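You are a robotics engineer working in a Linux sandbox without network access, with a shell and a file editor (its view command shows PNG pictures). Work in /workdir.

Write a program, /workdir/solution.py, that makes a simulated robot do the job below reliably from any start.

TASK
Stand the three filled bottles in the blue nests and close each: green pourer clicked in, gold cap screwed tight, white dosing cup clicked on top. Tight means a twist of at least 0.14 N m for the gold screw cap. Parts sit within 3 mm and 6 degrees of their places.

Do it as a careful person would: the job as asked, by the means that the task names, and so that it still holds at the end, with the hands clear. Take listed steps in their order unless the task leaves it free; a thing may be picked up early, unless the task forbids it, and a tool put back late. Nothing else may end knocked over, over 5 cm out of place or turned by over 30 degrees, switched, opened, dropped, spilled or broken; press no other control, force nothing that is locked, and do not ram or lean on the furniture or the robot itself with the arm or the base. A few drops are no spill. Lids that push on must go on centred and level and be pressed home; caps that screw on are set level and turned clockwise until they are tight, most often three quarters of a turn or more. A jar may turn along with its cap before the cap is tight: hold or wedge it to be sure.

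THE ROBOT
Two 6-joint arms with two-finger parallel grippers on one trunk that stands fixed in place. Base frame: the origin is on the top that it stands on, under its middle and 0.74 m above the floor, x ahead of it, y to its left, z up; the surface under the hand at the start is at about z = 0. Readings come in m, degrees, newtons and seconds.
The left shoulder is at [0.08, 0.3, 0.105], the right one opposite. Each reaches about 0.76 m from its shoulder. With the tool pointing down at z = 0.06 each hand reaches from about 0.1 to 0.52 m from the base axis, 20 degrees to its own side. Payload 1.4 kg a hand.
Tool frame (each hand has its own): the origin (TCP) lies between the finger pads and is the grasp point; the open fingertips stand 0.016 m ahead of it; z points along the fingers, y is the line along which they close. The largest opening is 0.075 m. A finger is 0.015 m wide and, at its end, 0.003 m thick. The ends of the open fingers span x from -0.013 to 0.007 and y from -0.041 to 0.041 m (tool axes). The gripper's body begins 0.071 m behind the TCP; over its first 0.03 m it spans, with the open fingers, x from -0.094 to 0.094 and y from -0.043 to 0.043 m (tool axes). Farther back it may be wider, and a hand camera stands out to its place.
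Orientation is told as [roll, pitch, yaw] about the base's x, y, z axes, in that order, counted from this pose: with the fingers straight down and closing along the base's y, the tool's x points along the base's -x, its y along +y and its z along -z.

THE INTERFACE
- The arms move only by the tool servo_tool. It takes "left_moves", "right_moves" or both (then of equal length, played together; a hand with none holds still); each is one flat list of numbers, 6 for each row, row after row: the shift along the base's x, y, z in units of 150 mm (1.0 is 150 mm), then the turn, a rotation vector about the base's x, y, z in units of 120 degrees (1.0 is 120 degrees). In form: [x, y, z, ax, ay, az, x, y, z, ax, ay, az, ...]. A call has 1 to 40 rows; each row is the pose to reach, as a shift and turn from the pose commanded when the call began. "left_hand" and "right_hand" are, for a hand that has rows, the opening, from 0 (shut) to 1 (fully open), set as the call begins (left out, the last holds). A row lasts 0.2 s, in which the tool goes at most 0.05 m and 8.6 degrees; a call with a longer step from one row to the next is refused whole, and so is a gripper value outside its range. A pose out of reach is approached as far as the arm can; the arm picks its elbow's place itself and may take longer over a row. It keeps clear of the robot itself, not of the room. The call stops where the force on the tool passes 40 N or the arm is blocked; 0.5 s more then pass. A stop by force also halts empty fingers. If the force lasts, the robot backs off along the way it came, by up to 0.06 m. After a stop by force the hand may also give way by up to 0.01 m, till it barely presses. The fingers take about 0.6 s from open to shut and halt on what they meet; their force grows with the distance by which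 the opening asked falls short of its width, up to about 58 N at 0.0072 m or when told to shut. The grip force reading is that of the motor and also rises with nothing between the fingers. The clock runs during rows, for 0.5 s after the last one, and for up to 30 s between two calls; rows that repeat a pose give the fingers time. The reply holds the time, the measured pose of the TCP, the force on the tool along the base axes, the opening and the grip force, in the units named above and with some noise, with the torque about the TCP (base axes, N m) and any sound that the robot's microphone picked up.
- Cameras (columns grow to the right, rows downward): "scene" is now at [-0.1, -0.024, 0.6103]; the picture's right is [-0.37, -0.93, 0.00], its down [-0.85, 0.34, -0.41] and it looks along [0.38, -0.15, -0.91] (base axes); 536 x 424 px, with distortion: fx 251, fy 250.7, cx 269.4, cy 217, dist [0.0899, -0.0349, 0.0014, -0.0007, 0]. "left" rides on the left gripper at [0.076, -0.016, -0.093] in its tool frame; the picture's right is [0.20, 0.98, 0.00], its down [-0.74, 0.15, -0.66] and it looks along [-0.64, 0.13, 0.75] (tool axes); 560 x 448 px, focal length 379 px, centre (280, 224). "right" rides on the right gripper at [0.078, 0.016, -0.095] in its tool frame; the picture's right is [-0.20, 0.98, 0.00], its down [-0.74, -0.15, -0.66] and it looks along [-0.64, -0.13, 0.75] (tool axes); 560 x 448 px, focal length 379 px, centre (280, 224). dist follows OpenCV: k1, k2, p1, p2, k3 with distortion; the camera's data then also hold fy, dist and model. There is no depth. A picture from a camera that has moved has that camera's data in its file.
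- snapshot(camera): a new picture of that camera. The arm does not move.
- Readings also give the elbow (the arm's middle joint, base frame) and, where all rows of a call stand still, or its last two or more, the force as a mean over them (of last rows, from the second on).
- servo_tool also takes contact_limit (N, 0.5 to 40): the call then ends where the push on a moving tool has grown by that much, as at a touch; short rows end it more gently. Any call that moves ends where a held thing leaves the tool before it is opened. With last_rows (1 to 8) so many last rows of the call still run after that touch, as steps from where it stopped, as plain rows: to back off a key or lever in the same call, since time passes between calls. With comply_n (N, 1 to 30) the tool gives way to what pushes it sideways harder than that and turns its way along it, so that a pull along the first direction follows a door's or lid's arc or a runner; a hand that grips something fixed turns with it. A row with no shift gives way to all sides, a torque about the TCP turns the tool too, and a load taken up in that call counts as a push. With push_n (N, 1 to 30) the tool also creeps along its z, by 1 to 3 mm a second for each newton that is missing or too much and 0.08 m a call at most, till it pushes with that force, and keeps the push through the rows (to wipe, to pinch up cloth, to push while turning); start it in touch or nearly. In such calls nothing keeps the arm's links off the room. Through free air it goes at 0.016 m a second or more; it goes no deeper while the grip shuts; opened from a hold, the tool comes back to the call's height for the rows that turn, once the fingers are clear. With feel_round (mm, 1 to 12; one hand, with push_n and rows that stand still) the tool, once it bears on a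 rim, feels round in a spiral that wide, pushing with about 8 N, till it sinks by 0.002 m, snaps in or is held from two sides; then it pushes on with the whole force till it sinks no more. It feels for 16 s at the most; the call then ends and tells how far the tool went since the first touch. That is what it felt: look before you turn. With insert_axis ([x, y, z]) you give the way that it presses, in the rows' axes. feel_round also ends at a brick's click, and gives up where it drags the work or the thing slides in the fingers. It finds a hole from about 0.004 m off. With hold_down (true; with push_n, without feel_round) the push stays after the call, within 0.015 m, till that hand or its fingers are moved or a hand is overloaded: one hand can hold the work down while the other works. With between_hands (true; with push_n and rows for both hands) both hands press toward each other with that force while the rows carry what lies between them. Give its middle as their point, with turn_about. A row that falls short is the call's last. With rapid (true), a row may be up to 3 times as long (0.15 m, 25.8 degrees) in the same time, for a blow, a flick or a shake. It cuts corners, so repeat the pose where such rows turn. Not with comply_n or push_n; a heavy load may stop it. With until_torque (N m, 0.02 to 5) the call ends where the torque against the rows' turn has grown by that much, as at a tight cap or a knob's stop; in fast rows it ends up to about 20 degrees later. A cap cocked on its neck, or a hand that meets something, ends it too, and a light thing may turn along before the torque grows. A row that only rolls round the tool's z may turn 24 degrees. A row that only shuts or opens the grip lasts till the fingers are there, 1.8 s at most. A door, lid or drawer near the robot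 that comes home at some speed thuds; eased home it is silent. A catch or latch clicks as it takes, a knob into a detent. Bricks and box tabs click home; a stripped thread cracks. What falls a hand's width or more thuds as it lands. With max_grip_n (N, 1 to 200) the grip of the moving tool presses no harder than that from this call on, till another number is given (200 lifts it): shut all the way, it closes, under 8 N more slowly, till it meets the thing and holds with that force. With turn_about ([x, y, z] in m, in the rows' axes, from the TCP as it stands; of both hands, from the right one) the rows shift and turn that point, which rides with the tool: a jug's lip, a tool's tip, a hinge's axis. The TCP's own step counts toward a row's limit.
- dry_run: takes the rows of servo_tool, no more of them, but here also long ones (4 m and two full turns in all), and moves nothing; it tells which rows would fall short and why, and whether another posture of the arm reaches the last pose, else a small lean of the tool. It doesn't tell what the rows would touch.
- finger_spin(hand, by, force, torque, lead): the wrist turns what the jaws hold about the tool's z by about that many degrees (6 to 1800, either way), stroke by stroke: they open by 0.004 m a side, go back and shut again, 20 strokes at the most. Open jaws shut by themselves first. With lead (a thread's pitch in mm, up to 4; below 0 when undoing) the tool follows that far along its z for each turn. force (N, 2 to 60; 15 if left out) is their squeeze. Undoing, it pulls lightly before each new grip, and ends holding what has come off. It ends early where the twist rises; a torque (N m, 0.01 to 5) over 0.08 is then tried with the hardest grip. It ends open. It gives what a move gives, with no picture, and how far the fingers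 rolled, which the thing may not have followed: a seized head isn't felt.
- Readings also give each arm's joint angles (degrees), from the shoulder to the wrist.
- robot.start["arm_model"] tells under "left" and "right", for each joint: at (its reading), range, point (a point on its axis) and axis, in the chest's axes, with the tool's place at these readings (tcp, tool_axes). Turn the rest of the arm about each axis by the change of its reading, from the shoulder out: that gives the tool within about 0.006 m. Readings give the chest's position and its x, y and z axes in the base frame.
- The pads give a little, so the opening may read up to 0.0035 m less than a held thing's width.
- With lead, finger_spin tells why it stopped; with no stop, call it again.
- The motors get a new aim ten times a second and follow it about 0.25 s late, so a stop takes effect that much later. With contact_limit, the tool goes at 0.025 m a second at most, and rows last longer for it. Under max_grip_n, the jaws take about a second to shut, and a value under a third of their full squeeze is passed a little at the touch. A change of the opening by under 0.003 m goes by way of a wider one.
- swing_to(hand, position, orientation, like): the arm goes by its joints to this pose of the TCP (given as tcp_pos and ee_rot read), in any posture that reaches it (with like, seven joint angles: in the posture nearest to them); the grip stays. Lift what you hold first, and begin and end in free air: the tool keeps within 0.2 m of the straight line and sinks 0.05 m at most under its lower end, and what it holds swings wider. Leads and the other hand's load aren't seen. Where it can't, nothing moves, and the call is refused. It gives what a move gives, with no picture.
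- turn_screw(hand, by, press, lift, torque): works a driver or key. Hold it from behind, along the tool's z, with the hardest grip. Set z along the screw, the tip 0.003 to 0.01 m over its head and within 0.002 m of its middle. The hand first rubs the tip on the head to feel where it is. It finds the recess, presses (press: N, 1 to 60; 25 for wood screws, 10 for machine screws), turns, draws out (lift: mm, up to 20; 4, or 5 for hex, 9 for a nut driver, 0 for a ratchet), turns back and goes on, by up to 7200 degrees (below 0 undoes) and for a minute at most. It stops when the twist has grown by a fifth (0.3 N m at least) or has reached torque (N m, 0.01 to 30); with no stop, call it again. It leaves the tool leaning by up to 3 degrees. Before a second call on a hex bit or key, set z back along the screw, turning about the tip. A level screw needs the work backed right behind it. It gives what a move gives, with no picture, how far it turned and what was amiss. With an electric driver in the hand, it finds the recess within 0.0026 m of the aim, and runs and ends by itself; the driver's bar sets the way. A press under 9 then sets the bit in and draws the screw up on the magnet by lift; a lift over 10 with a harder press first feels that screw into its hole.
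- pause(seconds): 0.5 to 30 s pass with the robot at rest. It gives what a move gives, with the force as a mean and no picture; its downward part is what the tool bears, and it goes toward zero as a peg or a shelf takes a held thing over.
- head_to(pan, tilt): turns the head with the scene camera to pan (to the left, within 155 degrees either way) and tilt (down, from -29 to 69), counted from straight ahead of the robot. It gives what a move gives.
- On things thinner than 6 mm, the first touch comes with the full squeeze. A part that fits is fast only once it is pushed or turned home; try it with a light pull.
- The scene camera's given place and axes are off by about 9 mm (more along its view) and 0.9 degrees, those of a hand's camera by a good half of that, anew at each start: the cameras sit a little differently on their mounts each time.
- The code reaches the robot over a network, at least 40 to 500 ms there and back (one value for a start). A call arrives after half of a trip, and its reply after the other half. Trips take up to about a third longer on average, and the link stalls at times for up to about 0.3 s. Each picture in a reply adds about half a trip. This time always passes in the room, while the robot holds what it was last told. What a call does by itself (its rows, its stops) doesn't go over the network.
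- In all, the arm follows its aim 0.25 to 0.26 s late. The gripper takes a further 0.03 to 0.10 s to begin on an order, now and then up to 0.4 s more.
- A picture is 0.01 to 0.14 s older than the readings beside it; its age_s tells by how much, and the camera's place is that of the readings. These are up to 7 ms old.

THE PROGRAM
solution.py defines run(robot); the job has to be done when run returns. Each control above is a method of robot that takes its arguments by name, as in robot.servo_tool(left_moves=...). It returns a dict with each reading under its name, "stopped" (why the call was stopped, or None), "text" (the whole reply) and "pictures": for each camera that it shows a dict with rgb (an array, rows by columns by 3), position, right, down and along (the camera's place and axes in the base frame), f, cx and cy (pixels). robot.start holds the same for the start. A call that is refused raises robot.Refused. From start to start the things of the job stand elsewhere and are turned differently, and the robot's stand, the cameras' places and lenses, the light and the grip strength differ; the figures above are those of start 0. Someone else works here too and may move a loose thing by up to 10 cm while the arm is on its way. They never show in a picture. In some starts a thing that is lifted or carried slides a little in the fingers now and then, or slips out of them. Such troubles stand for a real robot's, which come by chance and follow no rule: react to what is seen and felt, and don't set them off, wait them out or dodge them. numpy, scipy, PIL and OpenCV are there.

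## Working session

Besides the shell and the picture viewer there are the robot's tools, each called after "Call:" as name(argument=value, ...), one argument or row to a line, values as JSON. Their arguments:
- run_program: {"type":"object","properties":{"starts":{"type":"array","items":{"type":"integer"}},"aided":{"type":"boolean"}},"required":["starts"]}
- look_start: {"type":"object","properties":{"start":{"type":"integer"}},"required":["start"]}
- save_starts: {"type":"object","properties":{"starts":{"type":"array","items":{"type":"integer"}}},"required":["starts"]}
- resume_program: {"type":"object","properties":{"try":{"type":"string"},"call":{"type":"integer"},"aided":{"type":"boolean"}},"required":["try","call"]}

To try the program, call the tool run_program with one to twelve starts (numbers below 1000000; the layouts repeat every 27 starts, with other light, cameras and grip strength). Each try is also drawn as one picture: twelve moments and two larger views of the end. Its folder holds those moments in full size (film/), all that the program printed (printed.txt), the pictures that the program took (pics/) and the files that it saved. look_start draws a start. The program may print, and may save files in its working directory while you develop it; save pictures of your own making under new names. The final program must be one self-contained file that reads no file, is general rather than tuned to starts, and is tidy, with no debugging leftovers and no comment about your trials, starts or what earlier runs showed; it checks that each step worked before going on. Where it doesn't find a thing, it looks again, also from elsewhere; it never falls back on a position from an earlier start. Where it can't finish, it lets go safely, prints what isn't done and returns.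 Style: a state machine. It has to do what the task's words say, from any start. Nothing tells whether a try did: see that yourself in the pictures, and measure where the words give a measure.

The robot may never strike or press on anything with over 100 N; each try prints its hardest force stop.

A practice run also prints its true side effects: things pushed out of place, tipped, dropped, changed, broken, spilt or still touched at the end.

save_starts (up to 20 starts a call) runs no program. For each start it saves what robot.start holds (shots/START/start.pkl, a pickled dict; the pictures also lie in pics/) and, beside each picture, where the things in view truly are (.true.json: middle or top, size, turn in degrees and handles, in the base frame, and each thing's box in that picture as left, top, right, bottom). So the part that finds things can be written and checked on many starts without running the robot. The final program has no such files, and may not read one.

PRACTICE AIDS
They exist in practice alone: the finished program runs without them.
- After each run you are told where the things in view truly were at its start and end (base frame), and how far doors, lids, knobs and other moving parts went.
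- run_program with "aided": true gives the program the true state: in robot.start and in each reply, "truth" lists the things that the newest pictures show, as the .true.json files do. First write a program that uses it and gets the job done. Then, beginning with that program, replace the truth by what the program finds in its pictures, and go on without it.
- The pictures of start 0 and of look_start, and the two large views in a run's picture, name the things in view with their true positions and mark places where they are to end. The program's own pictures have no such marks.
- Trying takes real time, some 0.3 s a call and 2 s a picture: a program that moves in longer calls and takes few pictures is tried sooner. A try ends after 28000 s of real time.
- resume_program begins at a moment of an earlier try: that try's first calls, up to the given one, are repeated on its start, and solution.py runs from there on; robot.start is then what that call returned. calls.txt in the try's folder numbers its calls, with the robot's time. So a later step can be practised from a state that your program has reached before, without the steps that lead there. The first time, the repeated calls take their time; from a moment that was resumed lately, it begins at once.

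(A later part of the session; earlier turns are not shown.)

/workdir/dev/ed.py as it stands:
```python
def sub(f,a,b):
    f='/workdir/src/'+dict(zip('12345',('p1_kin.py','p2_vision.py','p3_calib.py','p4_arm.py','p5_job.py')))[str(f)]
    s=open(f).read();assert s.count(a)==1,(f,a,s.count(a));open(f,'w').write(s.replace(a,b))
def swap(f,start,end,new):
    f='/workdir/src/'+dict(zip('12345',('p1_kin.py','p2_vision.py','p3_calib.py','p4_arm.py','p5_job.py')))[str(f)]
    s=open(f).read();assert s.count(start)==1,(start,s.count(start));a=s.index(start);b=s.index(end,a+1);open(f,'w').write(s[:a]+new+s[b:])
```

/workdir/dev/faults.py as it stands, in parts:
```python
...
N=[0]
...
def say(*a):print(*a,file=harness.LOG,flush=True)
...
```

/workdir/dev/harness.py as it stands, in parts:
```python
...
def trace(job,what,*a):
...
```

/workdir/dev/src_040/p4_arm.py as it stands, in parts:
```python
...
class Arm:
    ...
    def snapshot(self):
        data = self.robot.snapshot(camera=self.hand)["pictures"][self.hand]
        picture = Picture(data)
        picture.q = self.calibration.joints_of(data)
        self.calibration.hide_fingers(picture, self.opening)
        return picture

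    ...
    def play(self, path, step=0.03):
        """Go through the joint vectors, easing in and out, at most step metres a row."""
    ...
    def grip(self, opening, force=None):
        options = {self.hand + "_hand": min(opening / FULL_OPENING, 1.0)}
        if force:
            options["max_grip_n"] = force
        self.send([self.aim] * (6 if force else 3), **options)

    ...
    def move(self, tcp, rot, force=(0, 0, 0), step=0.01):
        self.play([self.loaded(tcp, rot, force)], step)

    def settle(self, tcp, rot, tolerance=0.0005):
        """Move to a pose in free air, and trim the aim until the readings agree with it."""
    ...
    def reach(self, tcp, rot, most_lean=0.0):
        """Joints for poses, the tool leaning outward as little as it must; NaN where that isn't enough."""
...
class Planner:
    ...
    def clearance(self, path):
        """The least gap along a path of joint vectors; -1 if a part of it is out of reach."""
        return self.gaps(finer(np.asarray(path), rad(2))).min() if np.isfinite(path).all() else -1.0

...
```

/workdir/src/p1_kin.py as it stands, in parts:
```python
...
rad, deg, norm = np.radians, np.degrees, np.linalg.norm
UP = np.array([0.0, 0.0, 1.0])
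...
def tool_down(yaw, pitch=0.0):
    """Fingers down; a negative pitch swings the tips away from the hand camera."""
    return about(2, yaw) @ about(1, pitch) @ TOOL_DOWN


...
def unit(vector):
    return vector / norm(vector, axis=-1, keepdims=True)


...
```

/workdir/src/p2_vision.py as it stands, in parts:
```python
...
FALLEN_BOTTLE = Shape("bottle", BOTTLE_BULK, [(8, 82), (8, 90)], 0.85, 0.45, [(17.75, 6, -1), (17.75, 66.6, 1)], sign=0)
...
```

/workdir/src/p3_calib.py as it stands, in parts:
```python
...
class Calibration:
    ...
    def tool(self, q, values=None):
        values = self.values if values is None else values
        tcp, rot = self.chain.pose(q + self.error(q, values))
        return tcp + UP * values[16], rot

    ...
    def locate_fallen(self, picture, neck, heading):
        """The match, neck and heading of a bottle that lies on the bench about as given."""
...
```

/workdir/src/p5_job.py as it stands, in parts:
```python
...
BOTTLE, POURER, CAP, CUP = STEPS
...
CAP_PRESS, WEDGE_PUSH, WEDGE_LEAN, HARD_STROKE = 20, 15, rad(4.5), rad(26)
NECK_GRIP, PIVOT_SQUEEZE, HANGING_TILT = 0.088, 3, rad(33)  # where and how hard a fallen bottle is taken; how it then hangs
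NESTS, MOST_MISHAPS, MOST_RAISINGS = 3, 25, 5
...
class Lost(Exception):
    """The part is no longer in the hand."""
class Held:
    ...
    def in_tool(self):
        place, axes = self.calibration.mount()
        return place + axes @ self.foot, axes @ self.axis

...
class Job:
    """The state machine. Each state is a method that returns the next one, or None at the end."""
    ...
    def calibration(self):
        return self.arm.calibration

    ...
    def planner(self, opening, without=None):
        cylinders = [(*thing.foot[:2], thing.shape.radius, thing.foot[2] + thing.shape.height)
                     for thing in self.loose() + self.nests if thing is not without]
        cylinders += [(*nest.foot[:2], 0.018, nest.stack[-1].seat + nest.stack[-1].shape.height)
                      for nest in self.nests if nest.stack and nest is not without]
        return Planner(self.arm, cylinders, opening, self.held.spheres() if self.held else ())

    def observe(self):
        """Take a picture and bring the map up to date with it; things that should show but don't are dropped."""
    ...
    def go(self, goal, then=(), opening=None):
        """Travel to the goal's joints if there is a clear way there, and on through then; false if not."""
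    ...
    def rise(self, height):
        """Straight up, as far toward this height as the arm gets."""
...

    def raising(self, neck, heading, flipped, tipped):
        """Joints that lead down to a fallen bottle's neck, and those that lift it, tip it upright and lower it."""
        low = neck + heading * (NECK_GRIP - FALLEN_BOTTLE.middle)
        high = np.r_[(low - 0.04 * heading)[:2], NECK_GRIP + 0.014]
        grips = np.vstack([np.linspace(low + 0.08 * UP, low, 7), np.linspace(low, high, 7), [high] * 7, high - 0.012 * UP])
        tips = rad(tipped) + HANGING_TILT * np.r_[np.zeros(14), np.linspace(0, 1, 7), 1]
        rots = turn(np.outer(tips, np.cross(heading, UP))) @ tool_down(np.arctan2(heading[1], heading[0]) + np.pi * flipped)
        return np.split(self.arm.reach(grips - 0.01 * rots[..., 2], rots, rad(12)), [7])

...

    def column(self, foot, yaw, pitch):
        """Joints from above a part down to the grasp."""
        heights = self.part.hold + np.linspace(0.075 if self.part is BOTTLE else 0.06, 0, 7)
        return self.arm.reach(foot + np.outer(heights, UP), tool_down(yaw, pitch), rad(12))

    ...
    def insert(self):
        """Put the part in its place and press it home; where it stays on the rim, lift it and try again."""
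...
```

```bash
cd /workdir && tail -16 runs/044_start137/trace.txt | cut -c1-220
```

```text
 121   196   mounted m0.00 [ 0.3 -2.3  9.7] own [-2.  -2.5 13.8] T[amber [0.195, -0.3, 0.055] yaw-150 tilt0 z0.008]
 123   198   target nest m0.96 s0.71 rel nest [-0.6 -0.7  0.6]
 123   198   mounted m0.00 [ 0.4 -3.1  8. ] own [-0.6 -3.2 10. ] T[amber [0.195, -0.3, 0.055] yaw-150 tilt0 z0.008]
 123   198 == choose bottle tcp[ 200.9 -203.2  144.8] bottle1 pourer3 cap3 cup3
 123   198 == search bottle tcp[ 200.9 -203.2  144.8] bottle1 pourer3 cap3 cup3
     fallen m0.68 s1.00 neck[330.6 -43.5   6.2] heading -32 slope 1
     fallen m0.77 s1.00 neck[323.3 -46.9  13.3] heading -26 slope -3
 127   203 == stand_up bottle tcp[ 160.5 -128.9  188.3] bottle1 pourer3 cap3 cup3
     fallen m0.92 s0.46 neck[322.6 -49.8  14.6] heading -28 slope -1
 132   226   way (0, 0, np.float64(0.923728813559322))
 139   237   peek tcp[323.6 -50.2  26.9] F[ 0.7 -0.5 -0.1] op 0.0229 T[amber [0.28, -0.028, 0.017] yaw-118 tilt90 z-0.007]
 141   242   peek tcp[288.2 -32.5 106.3] F[ 0.  -0.5 -1.8] op 0.0224 T[amber [0.276, -0.028, 0.049] yaw-73 tilt8 z0.0]
 143   245   peek tcp[282.5 -28.6 107.5] F[ 0.   0.8 -1.3] op 0.0224 T[amber [0.287, -0.034, 0.051] yaw-73 tilt9 z0.001]
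 145   248   peek tcp[283.1 -29.4  99. ] F[0.5 1.4 4.2] op 0.0223 T[amber [0.288, -0.035, 0.048] yaw-73 tilt7 z-0.001]
 149   252   peek tcp[284.5 -31.6 159.9] F[-0.4  0.2  0. ] op 0.0506 T[amber [0.293, -0.038, 0.047] yaw-74 tilt0 z0.0]
!! Not done: nest 1 lacks its bottle, pourer, screw cap, dosing cup; nest 2 lacks its bottle, pourer, screw cap, dosing cup; nest 3 lacks its pourer, screw cap, dosing cup
```

```bash
cd /workdir && python - <<'E'
import sys;sys.path.insert(0,'dev')
from ed import *
swap(5,'    def raising(self','    def column(self','''    def raising(self, neck, heading, flipped, pitch):
        """Joints that lead down to a fallen bottle's neck, and those that lift it until it hangs and lower it again."""
        upright = np.r_[(neck - 0.04 * heading)[:2], FALLEN_BOTTLE.middle]
        grips = np.vstack([np.linspace(neck + 0.08 * UP, neck, 7), np.linspace(neck, upright + 0.025 * UP, 7), upright + 0.006 * UP])
        rot = tool_down(np.arctan2(heading[1], heading[0]) + np.pi * flipped, rad(pitch))
        return np.split(self.arm.reach(grips - 0.007 * rot[:, 2], rot, rad(12)), [7])

    def stand_up(self):
        """Lift a fallen bottle by the neck, so lightly that it swings down between the pads, and stand it on its foot."""
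        arm = self.arm
        self.raisings += 1
        for pitch, flipped in product((0, -15, 15, -30, 30), (0, 1)):
            down, up = self.raising(*self.fallen, flipped, pitch)
            if self.planner(0.045).clearance([*down, *up]) > 0.002 and self.go(down[0], [*down[1:], *up], 0.045):
                break
        else:
            return self.choose
        match, *fallen = self.calibration.locate_fallen(arm.snapshot(), *self.fallen)
        trace(self, "way", pitch, flipped, match)  # build: drop
        if match < 0.5:
            return self.choose
        down, up = self.raising(*fallen, flipped, pitch)
        arm.play(down[:-1], 0.015)
        arm.settle(*self.calibration.tool(down[-1]), 0.001)
        arm.grip(0, PIVOT_SQUEEZE)
        trace(self, "peek")  # build: drop
        arm.play(up[:-1] + arm.trim, 0.008)
        trace(self, "peek")  # build: drop
        arm.move(*self.calibration.tool(up[-1]), -3 * UP, 0.004)
        trace(self, "peek")  # build: drop
        arm.grip(0.05)
        self.rise(0.16)
        self.observe()
        trace(self, "peek")  # build: drop
        return self.choose

''')
sub(5,'NECK_GRIP, PIVOT_SQUEEZE, HANGING_TILT = 0.088, 3, rad(33)  # where and how hard a fallen bottle is taken; how it then hangs','PIVOT_SQUEEZE = 3  # N, so little that a bottle taken by the neck swings upright')
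E
cat >> dev/faults.py <<'E'
def topple(which,turned,sign):
    """the which-th bottle taken is leant over and let go where it stood"""
    carry=Job.carry
    def f(self):
        N[0]+=self.part is BOTTLE
        if self.part is BOTTLE and N[0]==which:
            arm=self.arm;yaw=self.yaw+rad(turned);rot=tool_down(yaw,rad(32*sign));foot=self.held.in_tool()[0]
            spot=self.source*[1,1,0]-0.03*unit((self.source-arm.chain.base)*[1,1,0])
            arm.play([arm.reach(spot+UP*.08-rot@foot,rot,rad(20))]);arm.play([arm.reach(spot+UP*.014-rot@foot,rot,rad(20))],.01)
            say('!! topple injected',turned,sign);arm.grip(.075);self.rise(.15);self.check_grip
            self.held=None;raise Lost('injected')
        return carry(self)
    f.__name__='carry';Job.carry=f
def bottles_only():
    choose=Job.choose
    def f(self):
        s=choose(self)
        return self.withdraw if self.part is not BOTTLE else s
    f.__name__='choose';Job.choose=f
E
cat > solution.py <<'E'
import sys;sys.path[:0]=['/workdir/dev']
import harness,faults
harness.PEEK=True
run=faults.run
faults.PLAN={162:'topple(1,0,1);bottles_only()',163:'topple(2,0,-1);bottles_only()',164:'topple(3,50,1);bottles_only()',165:'topple(1,-60,-1);bottles_only()',166:'topple(2,70,-1);bottles_only()',167:'topple(3,-50,1);bottles_only()','any':'topple(2,30,1);bottles_only()'}
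E
grep -l "cwd" runs/*/trace.txt | head -3; grep -h "^cwd" runs/*/trace.txt | head -3
```

```text
runs/035_start103/trace.txt
runs/035_start81/trace.txt
runs/035_start85/trace.txt
cwd /workdir/runs/035_start103
cwd /workdir/runs/035_start81
cwd /workdir/runs/035_start85
```

Call:
run_program(
  starts=[162,163,164,165,166,167],
  aided=true,
)

```text
start 162: the program ran to its end; ended at 309 s after 191 calls; force stops 0; side effects: none; picture: runs/045_start162/film.png
truly, at the start (base frame, m): filled amber bottle middle [0.254, 0.073, 0.047], turned -89.0 degrees; filled amber bottle middle [0.192, 0.159, 0.047], turned -102.0 degrees; filled amber bottle middle [0.096, 0.071, 0.047], turned -64.0 degrees; green pourer middle [0.178, -0.485, 0.013], turned -173.0 degrees; gold screw cap middle [0.244, -0.477, 0.016], turned -173.0 degrees; white dosing cup middle [0.309, -0.469, 0.017], turned -173.0 degrees; green pourer middle [0.186, -0.55, 0.013], turned -173.0 degrees; gold screw cap middle [0.252, -0.543, 0.016], turned -173.0 degrees; white dosing cup middle [0.317, -0.535, 0.017], turned -173.0 degrees; green pourer middle [0.194, -0.616, 0.013], turned -173.0 degrees; gold screw cap middle [0.26, -0.608, 0.016], turned -173.0 degrees; white dosing cup middle [0.325, -0.6, 0.017], turned -173.0 degrees; grey closure tray middle [0.252, -0.543, 0.006], turned -83.0 degrees
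truly, at the end (base frame, m): filled amber bottle middle [0.195, -0.2, 0.055], turned -130.0 degrees; filled amber bottle middle [0.194, -0.1, 0.055], turned -44.0 degrees; filled amber bottle middle [0.195, -0.3, 0.055], turned -162.0 degrees; green pourer middle [0.178, -0.485, 0.013], turned -173.0 degrees; gold screw cap middle [0.244, -0.477, 0.016], turned -173.0 degrees; white dosing cup middle [0.309, -0.469, 0.017], turned -173.0 degrees; green pourer middle [0.186, -0.55, 0.013], turned -173.0 degrees; gold screw cap middle [0.252, -0.543, 0.016], turned -173.0 degrees; white dosing cup middle [0.317, -0.535, 0.017], turned -173.0 degrees; green pourer middle [0.194, -0.616, 0.013], turned -173.0 degrees; gold screw cap middle [0.26, -0.608, 0.016], turned -173.0 degrees; white dosing cup middle [0.325, -0.6, 0.017], turned -173.0 degrees; grey closure tray middle [0.252, -0.543, 0.006], turned -83.0 degrees; leaflet middle [0.437, -0.156, 0.133], turned -84.0 degrees
carry: a pose is out of reach
Not done: nest 1 lacks its pourer, screw cap, dosing cup; nest 2 lacks its pourer, screw cap, dosing cup; nest 3 lacks its pourer, screw cap, dosing cup

start 163: the program ran to its end; ended at 308 s after 216 calls; force stops 0; side effects: none; picture: runs/045_start163/film.png
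truly, at the start (base frame, m): filled amber bottle middle [0.29, 0.414, 0.047], turned -71.0 degrees; filled amber bottle middle [0.059, 0.435, 0.047], turned -105.0 degrees; filled amber bottle middle [0.135, 0.42, 0.047], turned -114.0 degrees; green pourer middle [0.129, -0.052, 0.013], turned -168.0 degrees; gold screw cap middle [0.194, -0.039, 0.016], turned -168.0 degrees; white dosing cup middle [0.258, -0.025, 0.017], turned -168.0 degrees; green pourer middle [0.142, -0.117, 0.013], turned -168.0 degrees; gold screw cap middle [0.207, -0.103, 0.016], turned -168.0 degrees; white dosing cup middle [0.272, -0.09, 0.017], turned -168.0 degrees; green pourer middle [0.156, -0.181, 0.013], turned -168.0 degrees; gold screw cap middle [0.22, -0.168, 0.016], turned -168.0 degrees; white dosing cup middle [0.285, -0.155, 0.017], turned -168.0 degrees; leaflet middle [0.492, 0.105, 0.133], turned -94.0 degrees; grey closure tray middle [0.207, -0.103, 0.006], turned -78.0 degrees
truly, at the end (base frame, m): filled amber bottle middle [0.194, 0.2, 0.055], turned -121.0 degrees; filled amber bottle middle [0.195, 0.1, 0.055], turned 104.0 degrees; filled amber bottle middle [0.195, 0.3, 0.055], turned -105.0 degrees; green pourer middle [0.129, -0.052, 0.013], turned -168.0 degrees; gold screw cap middle [0.194, -0.039, 0.016], turned -168.0 degrees; white dosing cup middle [0.258, -0.025, 0.017], turned -168.0 degrees; green pourer middle [0.142, -0.117, 0.013], turned -168.0 degrees; gold screw cap middle [0.207, -0.103, 0.016], turned -168.0 degrees; white dosing cup middle [0.272, -0.09, 0.017], turned -168.0 degrees; green pourer middle [0.156, -0.181, 0.013], turned -168.0 degrees; gold screw cap middle [0.22, -0.168, 0.016], turned -168.0 degrees; white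 dosing cup middle [0.285, -0.155, 0.017], turned -168.0 degrees; syrup bottle middle [0.145, -0.855, 0.048], turned -10.0 degrees; syrup bottle middle [0.07, -0.855, 0.048], turned -150.0 degrees; syrup bottle middle [0.22, -0.855, 0.048], turned -175.0 degrees; syrup bottle middle [0.145, -0.93, 0.048], turned -80.0 degrees
carry: a pose is out of reach
Not done: nest 1 lacks its pourer, screw cap, dosing cup; nest 2 lacks its pourer, screw cap, dosing cup; nest 3 lacks its pourer, screw cap, dosing cup

start 164: the program ran to its end; ended at 260 s after 173 calls; force stops 0; side effects: none; picture: runs/045_start164/film.png
truly, at the start (base frame, m): filled amber bottle middle [0.204, 0.061, 0.047], turned -53.0 degrees; filled amber bottle middle [0.268, 0.142, 0.047], turned -97.0 degrees; filled amber bottle middle [0.118, -0.03, 0.047], turned -58.0 degrees; green pourer middle [0.038, -0.507, 0.013], turned -161.0 degrees; gold screw cap middle [0.101, -0.486, 0.016], turned -161.0 degrees; white dosing cup middle [0.164, -0.465, 0.017], turned -161.0 degrees; green pourer middle [0.059, -0.57, 0.013], turned -161.0 degrees; gold screw cap middle [0.122, -0.549, 0.016], turned -161.0 degrees; white dosing cup middle [0.185, -0.528, 0.017], turned -161.0 degrees; green pourer middle [0.08, -0.632, 0.013], turned -161.0 degrees; gold screw cap middle [0.143, -0.611, 0.016], turned -161.0 degrees; white dosing cup middle [0.205, -0.591, 0.017], turned -161.0 degrees; leaflet middle [0.487, -0.145, 0.133], turned -93.0 degrees; grey closure tray middle [0.122, -0.549, 0.006], turned -71.0 degrees
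truly, at the end (base frame, m): filled amber bottle middle [0.195, -0.2, 0.055], turned -101.0 degrees; filled amber bottle middle [0.195, -0.1, 0.055], turned -16.0 degrees; filled amber bottle middle [0.195, -0.3, 0.055], turned -150.0 degrees; green pourer middle [0.038, -0.507, 0.013], turned -161.0 degrees; gold screw cap middle [0.101, -0.486, 0.016], turned -161.0 degrees; white dosing cup middle [0.164, -0.465, 0.017], turned -161.0 degrees; green pourer middle [0.059, -0.57, 0.013], turned -161.0 degrees; gold screw cap middle [0.122, -0.549, 0.016], turned -161.0 degrees; white dosing cup middle [0.185, -0.528, 0.017], turned -161.0 degrees; green pourer middle [0.08, -0.632, 0.013], turned -161.0 degrees; gold screw cap middle [0.143, -0.611, 0.016], turned -161.0 degrees; white dosing cup middle [0.205, -0.591, 0.017], turned -161.0 degrees; grey closure tray middle [0.122, -0.549, 0.006], turned -71.0 degrees
carry: a pose is out of reach
Not done: nest 1 lacks its pourer, screw cap, dosing cup; nest 2 lacks its pourer, screw cap, dosing cup; nest 3 lacks its pourer, screw cap, dosing cup

start 165: the program ran to its end; ended at 345 s after 240 calls; force stops 0; side effects: none; picture: runs/045_start165/film.png
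truly, at the start (base frame, m): filled amber bottle middle [0.117, -0.085, 0.047], turned -105.0 degrees; filled amber bottle middle [0.184, 0.056, 0.047], turned -162.0 degrees; filled amber bottle middle [0.104, 0.022, 0.047], turned -103.0 degrees; green pourer middle [0.14, -0.459, 0.013], turned 145.0 degrees; white dosing cup middle [0.249, -0.534, 0.017], turned 145.0 degrees; green pourer middle [0.103, -0.513, 0.013], turned 145.0 degrees; gold screw cap middle [0.157, -0.551, 0.016], turned 145.0 degrees; white dosing cup middle [0.211, -0.589, 0.017], turned 145.0 degrees; green pourer middle [0.065, -0.568, 0.013], turned 145.0 degrees; gold screw cap middle [0.119, -0.605, 0.016], turned 145.0 degrees; white dosing cup middle [0.173, -0.643, 0.017], turned 145.0 degrees; grey closure tray middle [0.157, -0.551, 0.006], turned -125.0 degrees
truly, at the end (base frame, m): filled amber bottle middle [0.195, -0.3, 0.055], turned 144.0 degrees; filled amber bottle middle [0.195, -0.199, 0.055], turned -132.0 degrees; green pourer middle [0.14, -0.459, 0.013], turned 145.0 degrees; gold screw cap middle [0.194, -0.497, 0.016], turned 145.0 degrees; white dosing cup middle [0.249, -0.534, 0.017], turned 145.0 degrees; green pourer middle [0.103, -0.513, 0.013], turned 145.0 degrees; gold screw cap middle [0.157, -0.551, 0.016], turned 145.0 degrees; white dosing cup middle [0.211, -0.589, 0.017], turned 145.0 degrees; green pourer middle [0.065, -0.568, 0.013], turned 145.0 degrees; gold screw cap middle [0.119, -0.605, 0.016], turned 145.0 degrees; white dosing cup middle [0.173, -0.643, 0.017], turned 145.0 degrees; grey closure tray middle [0.157, -0.551, 0.006], turned -125.0 degrees; leaflet middle [0.46, -0.266, 0.133], turned -80.0 degrees; blue keeper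 plate middle [0.275, 0.93, 0.02], turned -86.0 degrees
carry: injected
Not done: nest 1 lacks its pourer, screw cap, dosing cup; nest 2 lacks its pourer, screw cap, dosing cup; nest 3 lacks its pourer, screw cap, dosing cup

start 166: the program ran to its end; ended at 662 s after 503 calls; force stops 0; side effects: none; picture: runs/045_start166/film.png
truly, at the start (base frame, m): filled amber bottle middle [0.211, 0.037, 0.047], turned -82.0 degrees; filled amber bottle middle [0.198, 0.142, 0.047], turned -96.0 degrees; filled amber bottle middle [0.087, 0.045, 0.047], turned -54.0 degrees; green pourer middle [0.092, -0.506, 0.013], turned -168.0 degrees; gold screw cap middle [0.157, -0.492, 0.016], turned -168.0 degrees; white dosing cup middle [0.221, -0.478, 0.017], turned -168.0 degrees; green pourer middle [0.106, -0.57, 0.013], turned -168.0 degrees; gold screw cap middle [0.171, -0.556, 0.016], turned -168.0 degrees; white dosing cup middle [0.235, -0.542, 0.017], turned -168.0 degrees; green pourer middle [0.12, -0.635, 0.013], turned -168.0 degrees; gold screw cap middle [0.185, -0.621, 0.016], turned -168.0 degrees; white dosing cup middle [0.249, -0.607, 0.017], turned -168.0 degrees; grey closure tray middle [0.171, -0.556, 0.006], turned -78.0 degrees
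truly, at the end (base frame, m): filled amber bottle middle [0.195, -0.3, 0.055], turned -175.0 degrees; filled amber bottle middle [0.195, -0.201, 0.055], turned -70.0 degrees; filled amber bottle middle [0.125, 0.127, 0.018], turned -116.0 degrees; green pourer middle [0.092, -0.506, 0.013], turned -168.0 degrees; white dosing cup middle [0.221, -0.478, 0.017], turned -168.0 degrees; green pourer middle [0.106, -0.57, 0.013], turned -168.0 degrees; gold screw cap middle [0.171, -0.556, 0.016], turned -168.0 degrees; white dosing cup middle [0.235, -0.542, 0.017], turned -168.0 degrees; green pourer middle [0.12, -0.635, 0.013], turned -168.0 degrees; grey closure tray middle [0.171, -0.556, 0.006], turned -78.0 degrees
carry: injected
Not done: nest 1 lacks its pourer, screw cap, dosing cup; nest 2 lacks its pourer, screw cap, dosing cup; nest 3 lacks its bottle, pourer, screw cap, dosing cup

start 167: the program ran to its end; ended at 477 s after 345 calls; force stops 0; side effects: none; picture: runs/045_start167/film.png
truly, at the start (base frame, m): filled amber bottle middle [0.207, -0.051, 0.047], turned -91.0 degrees; filled amber bottle middle [0.178, 0.099, 0.047], turned -124.0 degrees; filled amber bottle middle [0.051, -0.076, 0.047], turned -91.0 degrees; green pourer middle [0.059, -0.508, 0.013], turned 169.0 degrees; gold screw cap middle [0.124, -0.52, 0.016], turned 169.0 degrees; white dosing cup middle [0.189, -0.533, 0.017], turned 169.0 degrees; green pourer middle [0.047, -0.573, 0.013], turned 169.0 degrees; gold screw cap middle [0.111, -0.585, 0.016], turned 169.0 degrees; white dosing cup middle [0.176, -0.597, 0.017], turned 169.0 degrees; green pourer middle [0.034, -0.637, 0.013], turned 169.0 degrees; gold screw cap middle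 [0.099, -0.65, 0.016], turned 169.0 degrees; white dosing cup middle [0.164, -0.662, 0.017], turned 169.0 degrees; leaflet middle [0.407, -0.288, 0.133], turned -92.0 degrees; grey closure tray middle [0.111, -0.585, 0.006], turned -101.0 degrees
truly, at the end (base frame, m): filled amber bottle middle [0.195, -0.25, 0.055], turned 168.0 degrees; filled amber bottle middle [0.09, -0.152, 0.018], turned -140.0 degrees; green pourer middle [0.059, -0.508, 0.013], turned 169.0 degrees; gold screw cap middle [0.124, -0.52, 0.016], turned 169.0 degrees; white dosing cup middle [0.189, -0.533, 0.017], turned 169.0 degrees; green pourer middle [0.047, -0.573, 0.013], turned 169.0 degrees; gold screw cap middle [0.111, -0.585, 0.016], turned 169.0 degrees; white dosing cup middle [0.176, -0.597, 0.017], turned 169.0 degrees; green pourer middle [0.034, -0.637, 0.013], turned 169.0 degrees; gold screw cap middle [0.099, -0.65, 0.016], turned 169.0 degrees; white dosing cup middle [0.164, -0.662, 0.017], turned 169.0 degrees; grey closure tray middle [0.111, -0.585, 0.006], turned -101.0 degrees; blue keeper plate middle [0.275, 0.88, 0.02], turned -86.0 degrees
carry: injected
Not done: nest 1 lacks its bottle, pourer, screw cap, dosing cup; nest 2 lacks its pourer, screw cap, dosing cup; nest 3 lacks its pourer, screw cap, dosing cup
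```

```bash
cd /workdir && for s in 165 166 167; do echo "--- $s"; sed -n '/topple injected/,$p' runs/045_start$s/trace.txt | grep -E "==|fallen|way|peek|!!" | head -32 | cut -c1-170; done
```

```text
--- 165
!! topple injected -60 -1
!! carry: injected
  60   104 == recover bottle tcp[  79.4 -116.9  149.4] bottle2 pourer3 cap3 cup3
  63   107 == choose bottle tcp[  79.1 -116.3  149.3] bottle2 pourer3 cap3 cup3
  63   107 == search bottle tcp[  79.1 -116.3  149.3] bottle2 pourer3 cap3 cup3
     fallen m0.85 s0.84 neck[  21.4 -130.6   13.8] heading -164 slope -1
     fallen m0.81 s0.82 neck[  21.2 -132.6   17.3] heading -162 slope 1
  71   115 == stand_up bottle tcp[ 103.5 -135.7  160.9] bottle2 pourer3 cap3 cup3
     fallen m0.87 s0.53 neck[  21.3 -132.9   18.3] heading -163 slope -0
  76   126   way (0, 0, np.float64(0.8686131386861314))
  80   133   peek tcp[  21.  -133.1   25.2] F[-0.7 -0.2  1.6] op 0.0227 T[amber [0.063, -0.124, 0.017] yaw106 tilt90 z-0.004]
  82   138   peek tcp[  57.5 -122.5  114.4] F[-0.7  0.3 -2.7] op 0.0225 T[amber [0.088, -0.117, 0.075] yaw176 tilt46 z0.028]
  84   140   peek tcp[  56.9 -127.    93.6] F[ 0.4 -1.5 -2.6] op 0.0224 T[amber [0.087, -0.123, 0.053] yaw178 tilt43 z0.005]
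  88   144   peek tcp[  56.1 -126.8  157.8] F[ 0.8 -0.8 -0.5] op 0.0502 T[amber [0.074, -0.109, 0.018] yaw-79 tilt90 z-0.007]
  88   144 == choose bottle tcp[  56.1 -126.8  157.8] bottle2 pourer3 cap3 cup3
  88   144 == search bottle tcp[  56.1 -126.8  157.8] bottle2 pourer3 cap3 cup3
     fallen m0.91 s1.00 neck[  31.9 -112.    17.4] heading -169 slope 1
  96   155 == stand_up bottle tcp[ 104.3 -133.2  161.7] bottle2 pourer3 cap3 cup3
     fallen m0.92 s0.53 neck[  32.1 -112.7   18.8] heading -169 slope -0
 101   166   way (0, 0, np.float64(0.9197080291970803))
 105   173   peek tcp[  31.8 -113.1   24.7] F[-0.1 -0.8  1. ] op 0.0231 T[amber [0.074, -0.107, 0.017] yaw-79 tilt90 z-0.007]
 107   178   peek tcp[  71.1 -105.3  114.1] F[-0.3  0.1 -2. ] op 0.0224 T[amber [0.087, -0.106, 0.064] yaw-122 tilt18 z0.012]
 109   180   peek tcp[  69.  -108.    98.1] F[-0.4  0.4  4.4] op 0.0224 T[amber [0.086, -0.11, 0.049] yaw-122 tilt18 z-0.003]
 113   184   peek tcp[  69.3 -108.7  158.3] F[ 0.8 -0.9 -1.5] op 0.0505 T[amber [0.101, -0.108, 0.047] yaw-117 tilt0 z0.0]
 113   184 == choose bottle tcp[  69.3 -108.7  158.3] bottle3 pourer3 cap3 cup3
 113   184 == search bottle tcp[  69.3 -108.7  158.3] bottle3 pourer3 cap3 cup3
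 117   191 == approach bottle tcp[ 110.5 -109.   187.5] bottle3 pourer3 cap3 cup3
 121   195 == pick bottle tcp[ 100.7 -104.3  127.4] bottle3 pourer3 cap3 cup3
 128   206 == carry bottle tcp[ 101.1 -105.1  137.1] bottle2 pourer3 cap3 cup3
 134   220 == insert bottle tcp[ 192.8 -294.9  114. ] bottle2 pourer3 cap3 cup3
 150   237 == inspect bottle tcp[ 192.9 -296.1   56. ] bottle2 pourer3 cap3 cup3
 152   239 == choose bottle tcp[ 193.4 -296.1  126.9] bottle2 pourer3 cap3 cup3
--- 166
!! topple injected 70 -1
!! carry: injected
 117   193 == recover bottle tcp[ 98.9   8.8 149.2] bottle1 pourer3 cap3 cup3
 120   197 == choose bottle tcp[ 99.2   9.4 149.2] bottle1 pourer3 cap3 cup3
 120   197 == search bottle tcp[ 99.2   9.4 149.2] bottle1 pourer3 cap3 cup3
     fallen m0.69 s1.00 neck[151.1  -1.9  15.8] heading -21 slope 1
 124   202 == stand_up bottle tcp[ 58.7 -98.1 190.6] bottle1 pourer3 cap3 cup3
     fallen m0.98 s0.49 neck[149.4  -1.8  18.5] heading -19 slope -2
 129   213   way (0, 0, np.float64(0.9763779527559056))
 135   223   peek tcp[149.4  -2.   23.1] F[ 0.   0.5 -0.6] op 0.023 T[amber [0.124, 0.003, 0.017] yaw71 tilt90 z-0.007]
 137   228   peek tcp[114.4   9.3 112.2] F[ 0.2 -0.1 -1.7] op 0.023 T[amber [0.09, 0.015, 0.101] yaw58 tilt82 z0.07]
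 139   232   peek tcp[114.6   5.2  92.1] F[ 0.   0.3 -0.2] op 0.023 T[amber [0.09, 0.011, 0.08] yaw56 tilt81 z0.049]
 143   236   peek tcp[115.6   5.7 159.3] F[-0.7  1.2  0.2] op 0.0499 T[amber [0.125, 0.127, 0.018] yaw-116 tilt90 z-0.004]
 143   236 == choose bottle tcp[115.6   5.7 159.3] bottle1 pourer3 cap3 cup3
 143   236 == search bottle tcp[115.6   5.7 159.3] bottle1 pourer3 cap3 cup3
     fallen m0.79 s1.00 neck[152.6 134.4   3.2] heading -32 slope 1
     fallen m0.79 s1.00 neck[148.1 119.2  16. ] heading -25 slope -2
 147   244 == stand_up bottle tcp[  61.1 -101.   189. ] bottle1 pourer3 cap3 cup3
 147   244 == choose bottle tcp[  61.1 -101.   189. ] bottle1 pourer3 cap3 cup3
 147   244 == search bottle tcp[  61.1 -101.   189. ] bottle1 pourer3 cap3 cup3
     fallen m0.77 s1.00 neck[152.6 134.5   3.3] heading -32 slope 1
     fallen m0.78 s1.00 neck[148.1 119.3  16. ] heading -25 slope -2
 151   248 == stand_up bottle tcp[  61.1 -101.1  188.8] bottle1 pourer3 cap3 cup3
 151   248 == choose bottle tcp[  61.1 -101.1  188.8] bottle1 pourer3 cap3 cup3
 151   248 == search bottle tcp[  61.1 -101.1  188.8] bottle1 pourer3 cap3 cup3
     fallen m0.79 s1.00 neck[152.8 134.3   3.3] heading -32 slope 1
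     fallen m0.78 s1.00 neck[148.3 119.1  15.9] heading -25 slope -2
 155   252 == stand_up bottle tcp[  60.6 -100.6  189. ] bottle1 pourer3 cap3 cup3
 155   252 == choose bottle tcp[  60.6 -100.6  189. ] bottle1 pourer3 cap3 cup3
 155   252 == search bottle tcp[  60.6 -100.6  189. ] bottle1 pourer3 cap3 cup3
     fallen m0.79 s1.00 neck[153.9 134.7   2.9] heading -32 slope 1
     fallen m0.78 s1.00 neck[149.2 118.8  16.1] heading -25 slope -2
--- 167
!! topple injected -50 1
!! carry: injected
 138   238 == recover bottle tcp[  92.8 -117.8  149.5] bottle0 pourer3 cap3 cup3
 141   242 == choose bottle tcp[  93.5 -117.   149.8] bottle0 pourer3 cap3 cup3
 141   242 == search bottle tcp[  93.5 -117.   149.8] bottle0 pourer3 cap3 cup3
     fallen m0.87 s0.83 neck[ 128.2 -181.3   16.5] heading -51 slope 1
     fallen m0.90 s0.83 neck[ 128.7 -180.3   14.5] heading -50 slope -1
 149   254 == stand_up bottle tcp[  60.5 -127.9  162.3] bottle0 pourer3 cap3 cup3
 151   254 == choose bottle tcp[  60.5 -127.9  162.3] bottle0 pourer3 cap3 cup3
 151   254 == search bottle tcp[  60.5 -127.9  162.3] bottle0 pourer3 cap3 cup3
     fallen m0.85 s0.84 neck[ 127.6 -181.1   16.5] heading -51 slope 1
     fallen m0.90 s0.84 neck[ 127.9 -180.1   15. ] heading -50 slope -1
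 159   264 == stand_up bottle tcp[  61.6 -128.7  162.1] bottle0 pourer3 cap3 cup3
 161   264 == choose bottle tcp[  61.6 -128.7  162.1] bottle0 pourer3 cap3 cup3
 161   264 == search bottle tcp[  61.6 -128.7  162.1] bottle0 pourer3 cap3 cup3
     fallen m0.86 s0.83 neck[ 127.7 -181.3   16.5] heading -51 slope 1
     fallen m0.90 s0.83 neck[ 128.  -180.3   14.7] heading -50 slope -1
 169   275 == stand_up bottle tcp[  60.6 -128.4  162.7] bottle0 pourer3 cap3 cup3
 171   275 == choose bottle tcp[  60.6 -128.4  162.7] bottle0 pourer3 cap3 cup3
 171   275 == search bottle tcp[  60.6 -128.4  162.7] bottle0 pourer3 cap3 cup3
     fallen m0.86 s0.81 neck[ 127.7 -181.6   16.9] heading -51 slope 1
     fallen m0.89 s0.82 neck[ 128.1 -180.4   14.8] heading -50 slope -1
 179   285 == stand_up bottle tcp[  61.9 -128.   161.5] bottle0 pourer3 cap3 cup3
 181   285 == choose bottle tcp[  61.9 -128.   161.5] bottle0 pourer3 cap3 cup3
 181   285 == search bottle tcp[  61.9 -128.   161.5] bottle0 pourer3 cap3 cup3
     fallen m0.86 s0.83 neck[ 127.8 -181.3   17.1] heading -51 slope 1
     fallen m0.82 s0.84 neck[ 128.2 -180.3   15.4] heading -50 slope -1
 189   296 == stand_up bottle tcp[  60.  -128.7  162.3] bottle0 pourer3 cap3 cup3
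 191   296 == choose bottle tcp[  60.  -128.7  162.3] bottle0 pourer3 cap3 cup3
 191   296 == search bottle tcp[  60.  -128.7  162.3] bottle0 pourer3 cap3 cup3
 343   475 == choose bottle tcp[  16.4 -465.4  161.5] bottle0 pourer3 cap3 cup3
 343   475 == withdraw pourer tcp[  16.4 -465.4  161.5] bottle0 pourer3 cap3 cup3
```

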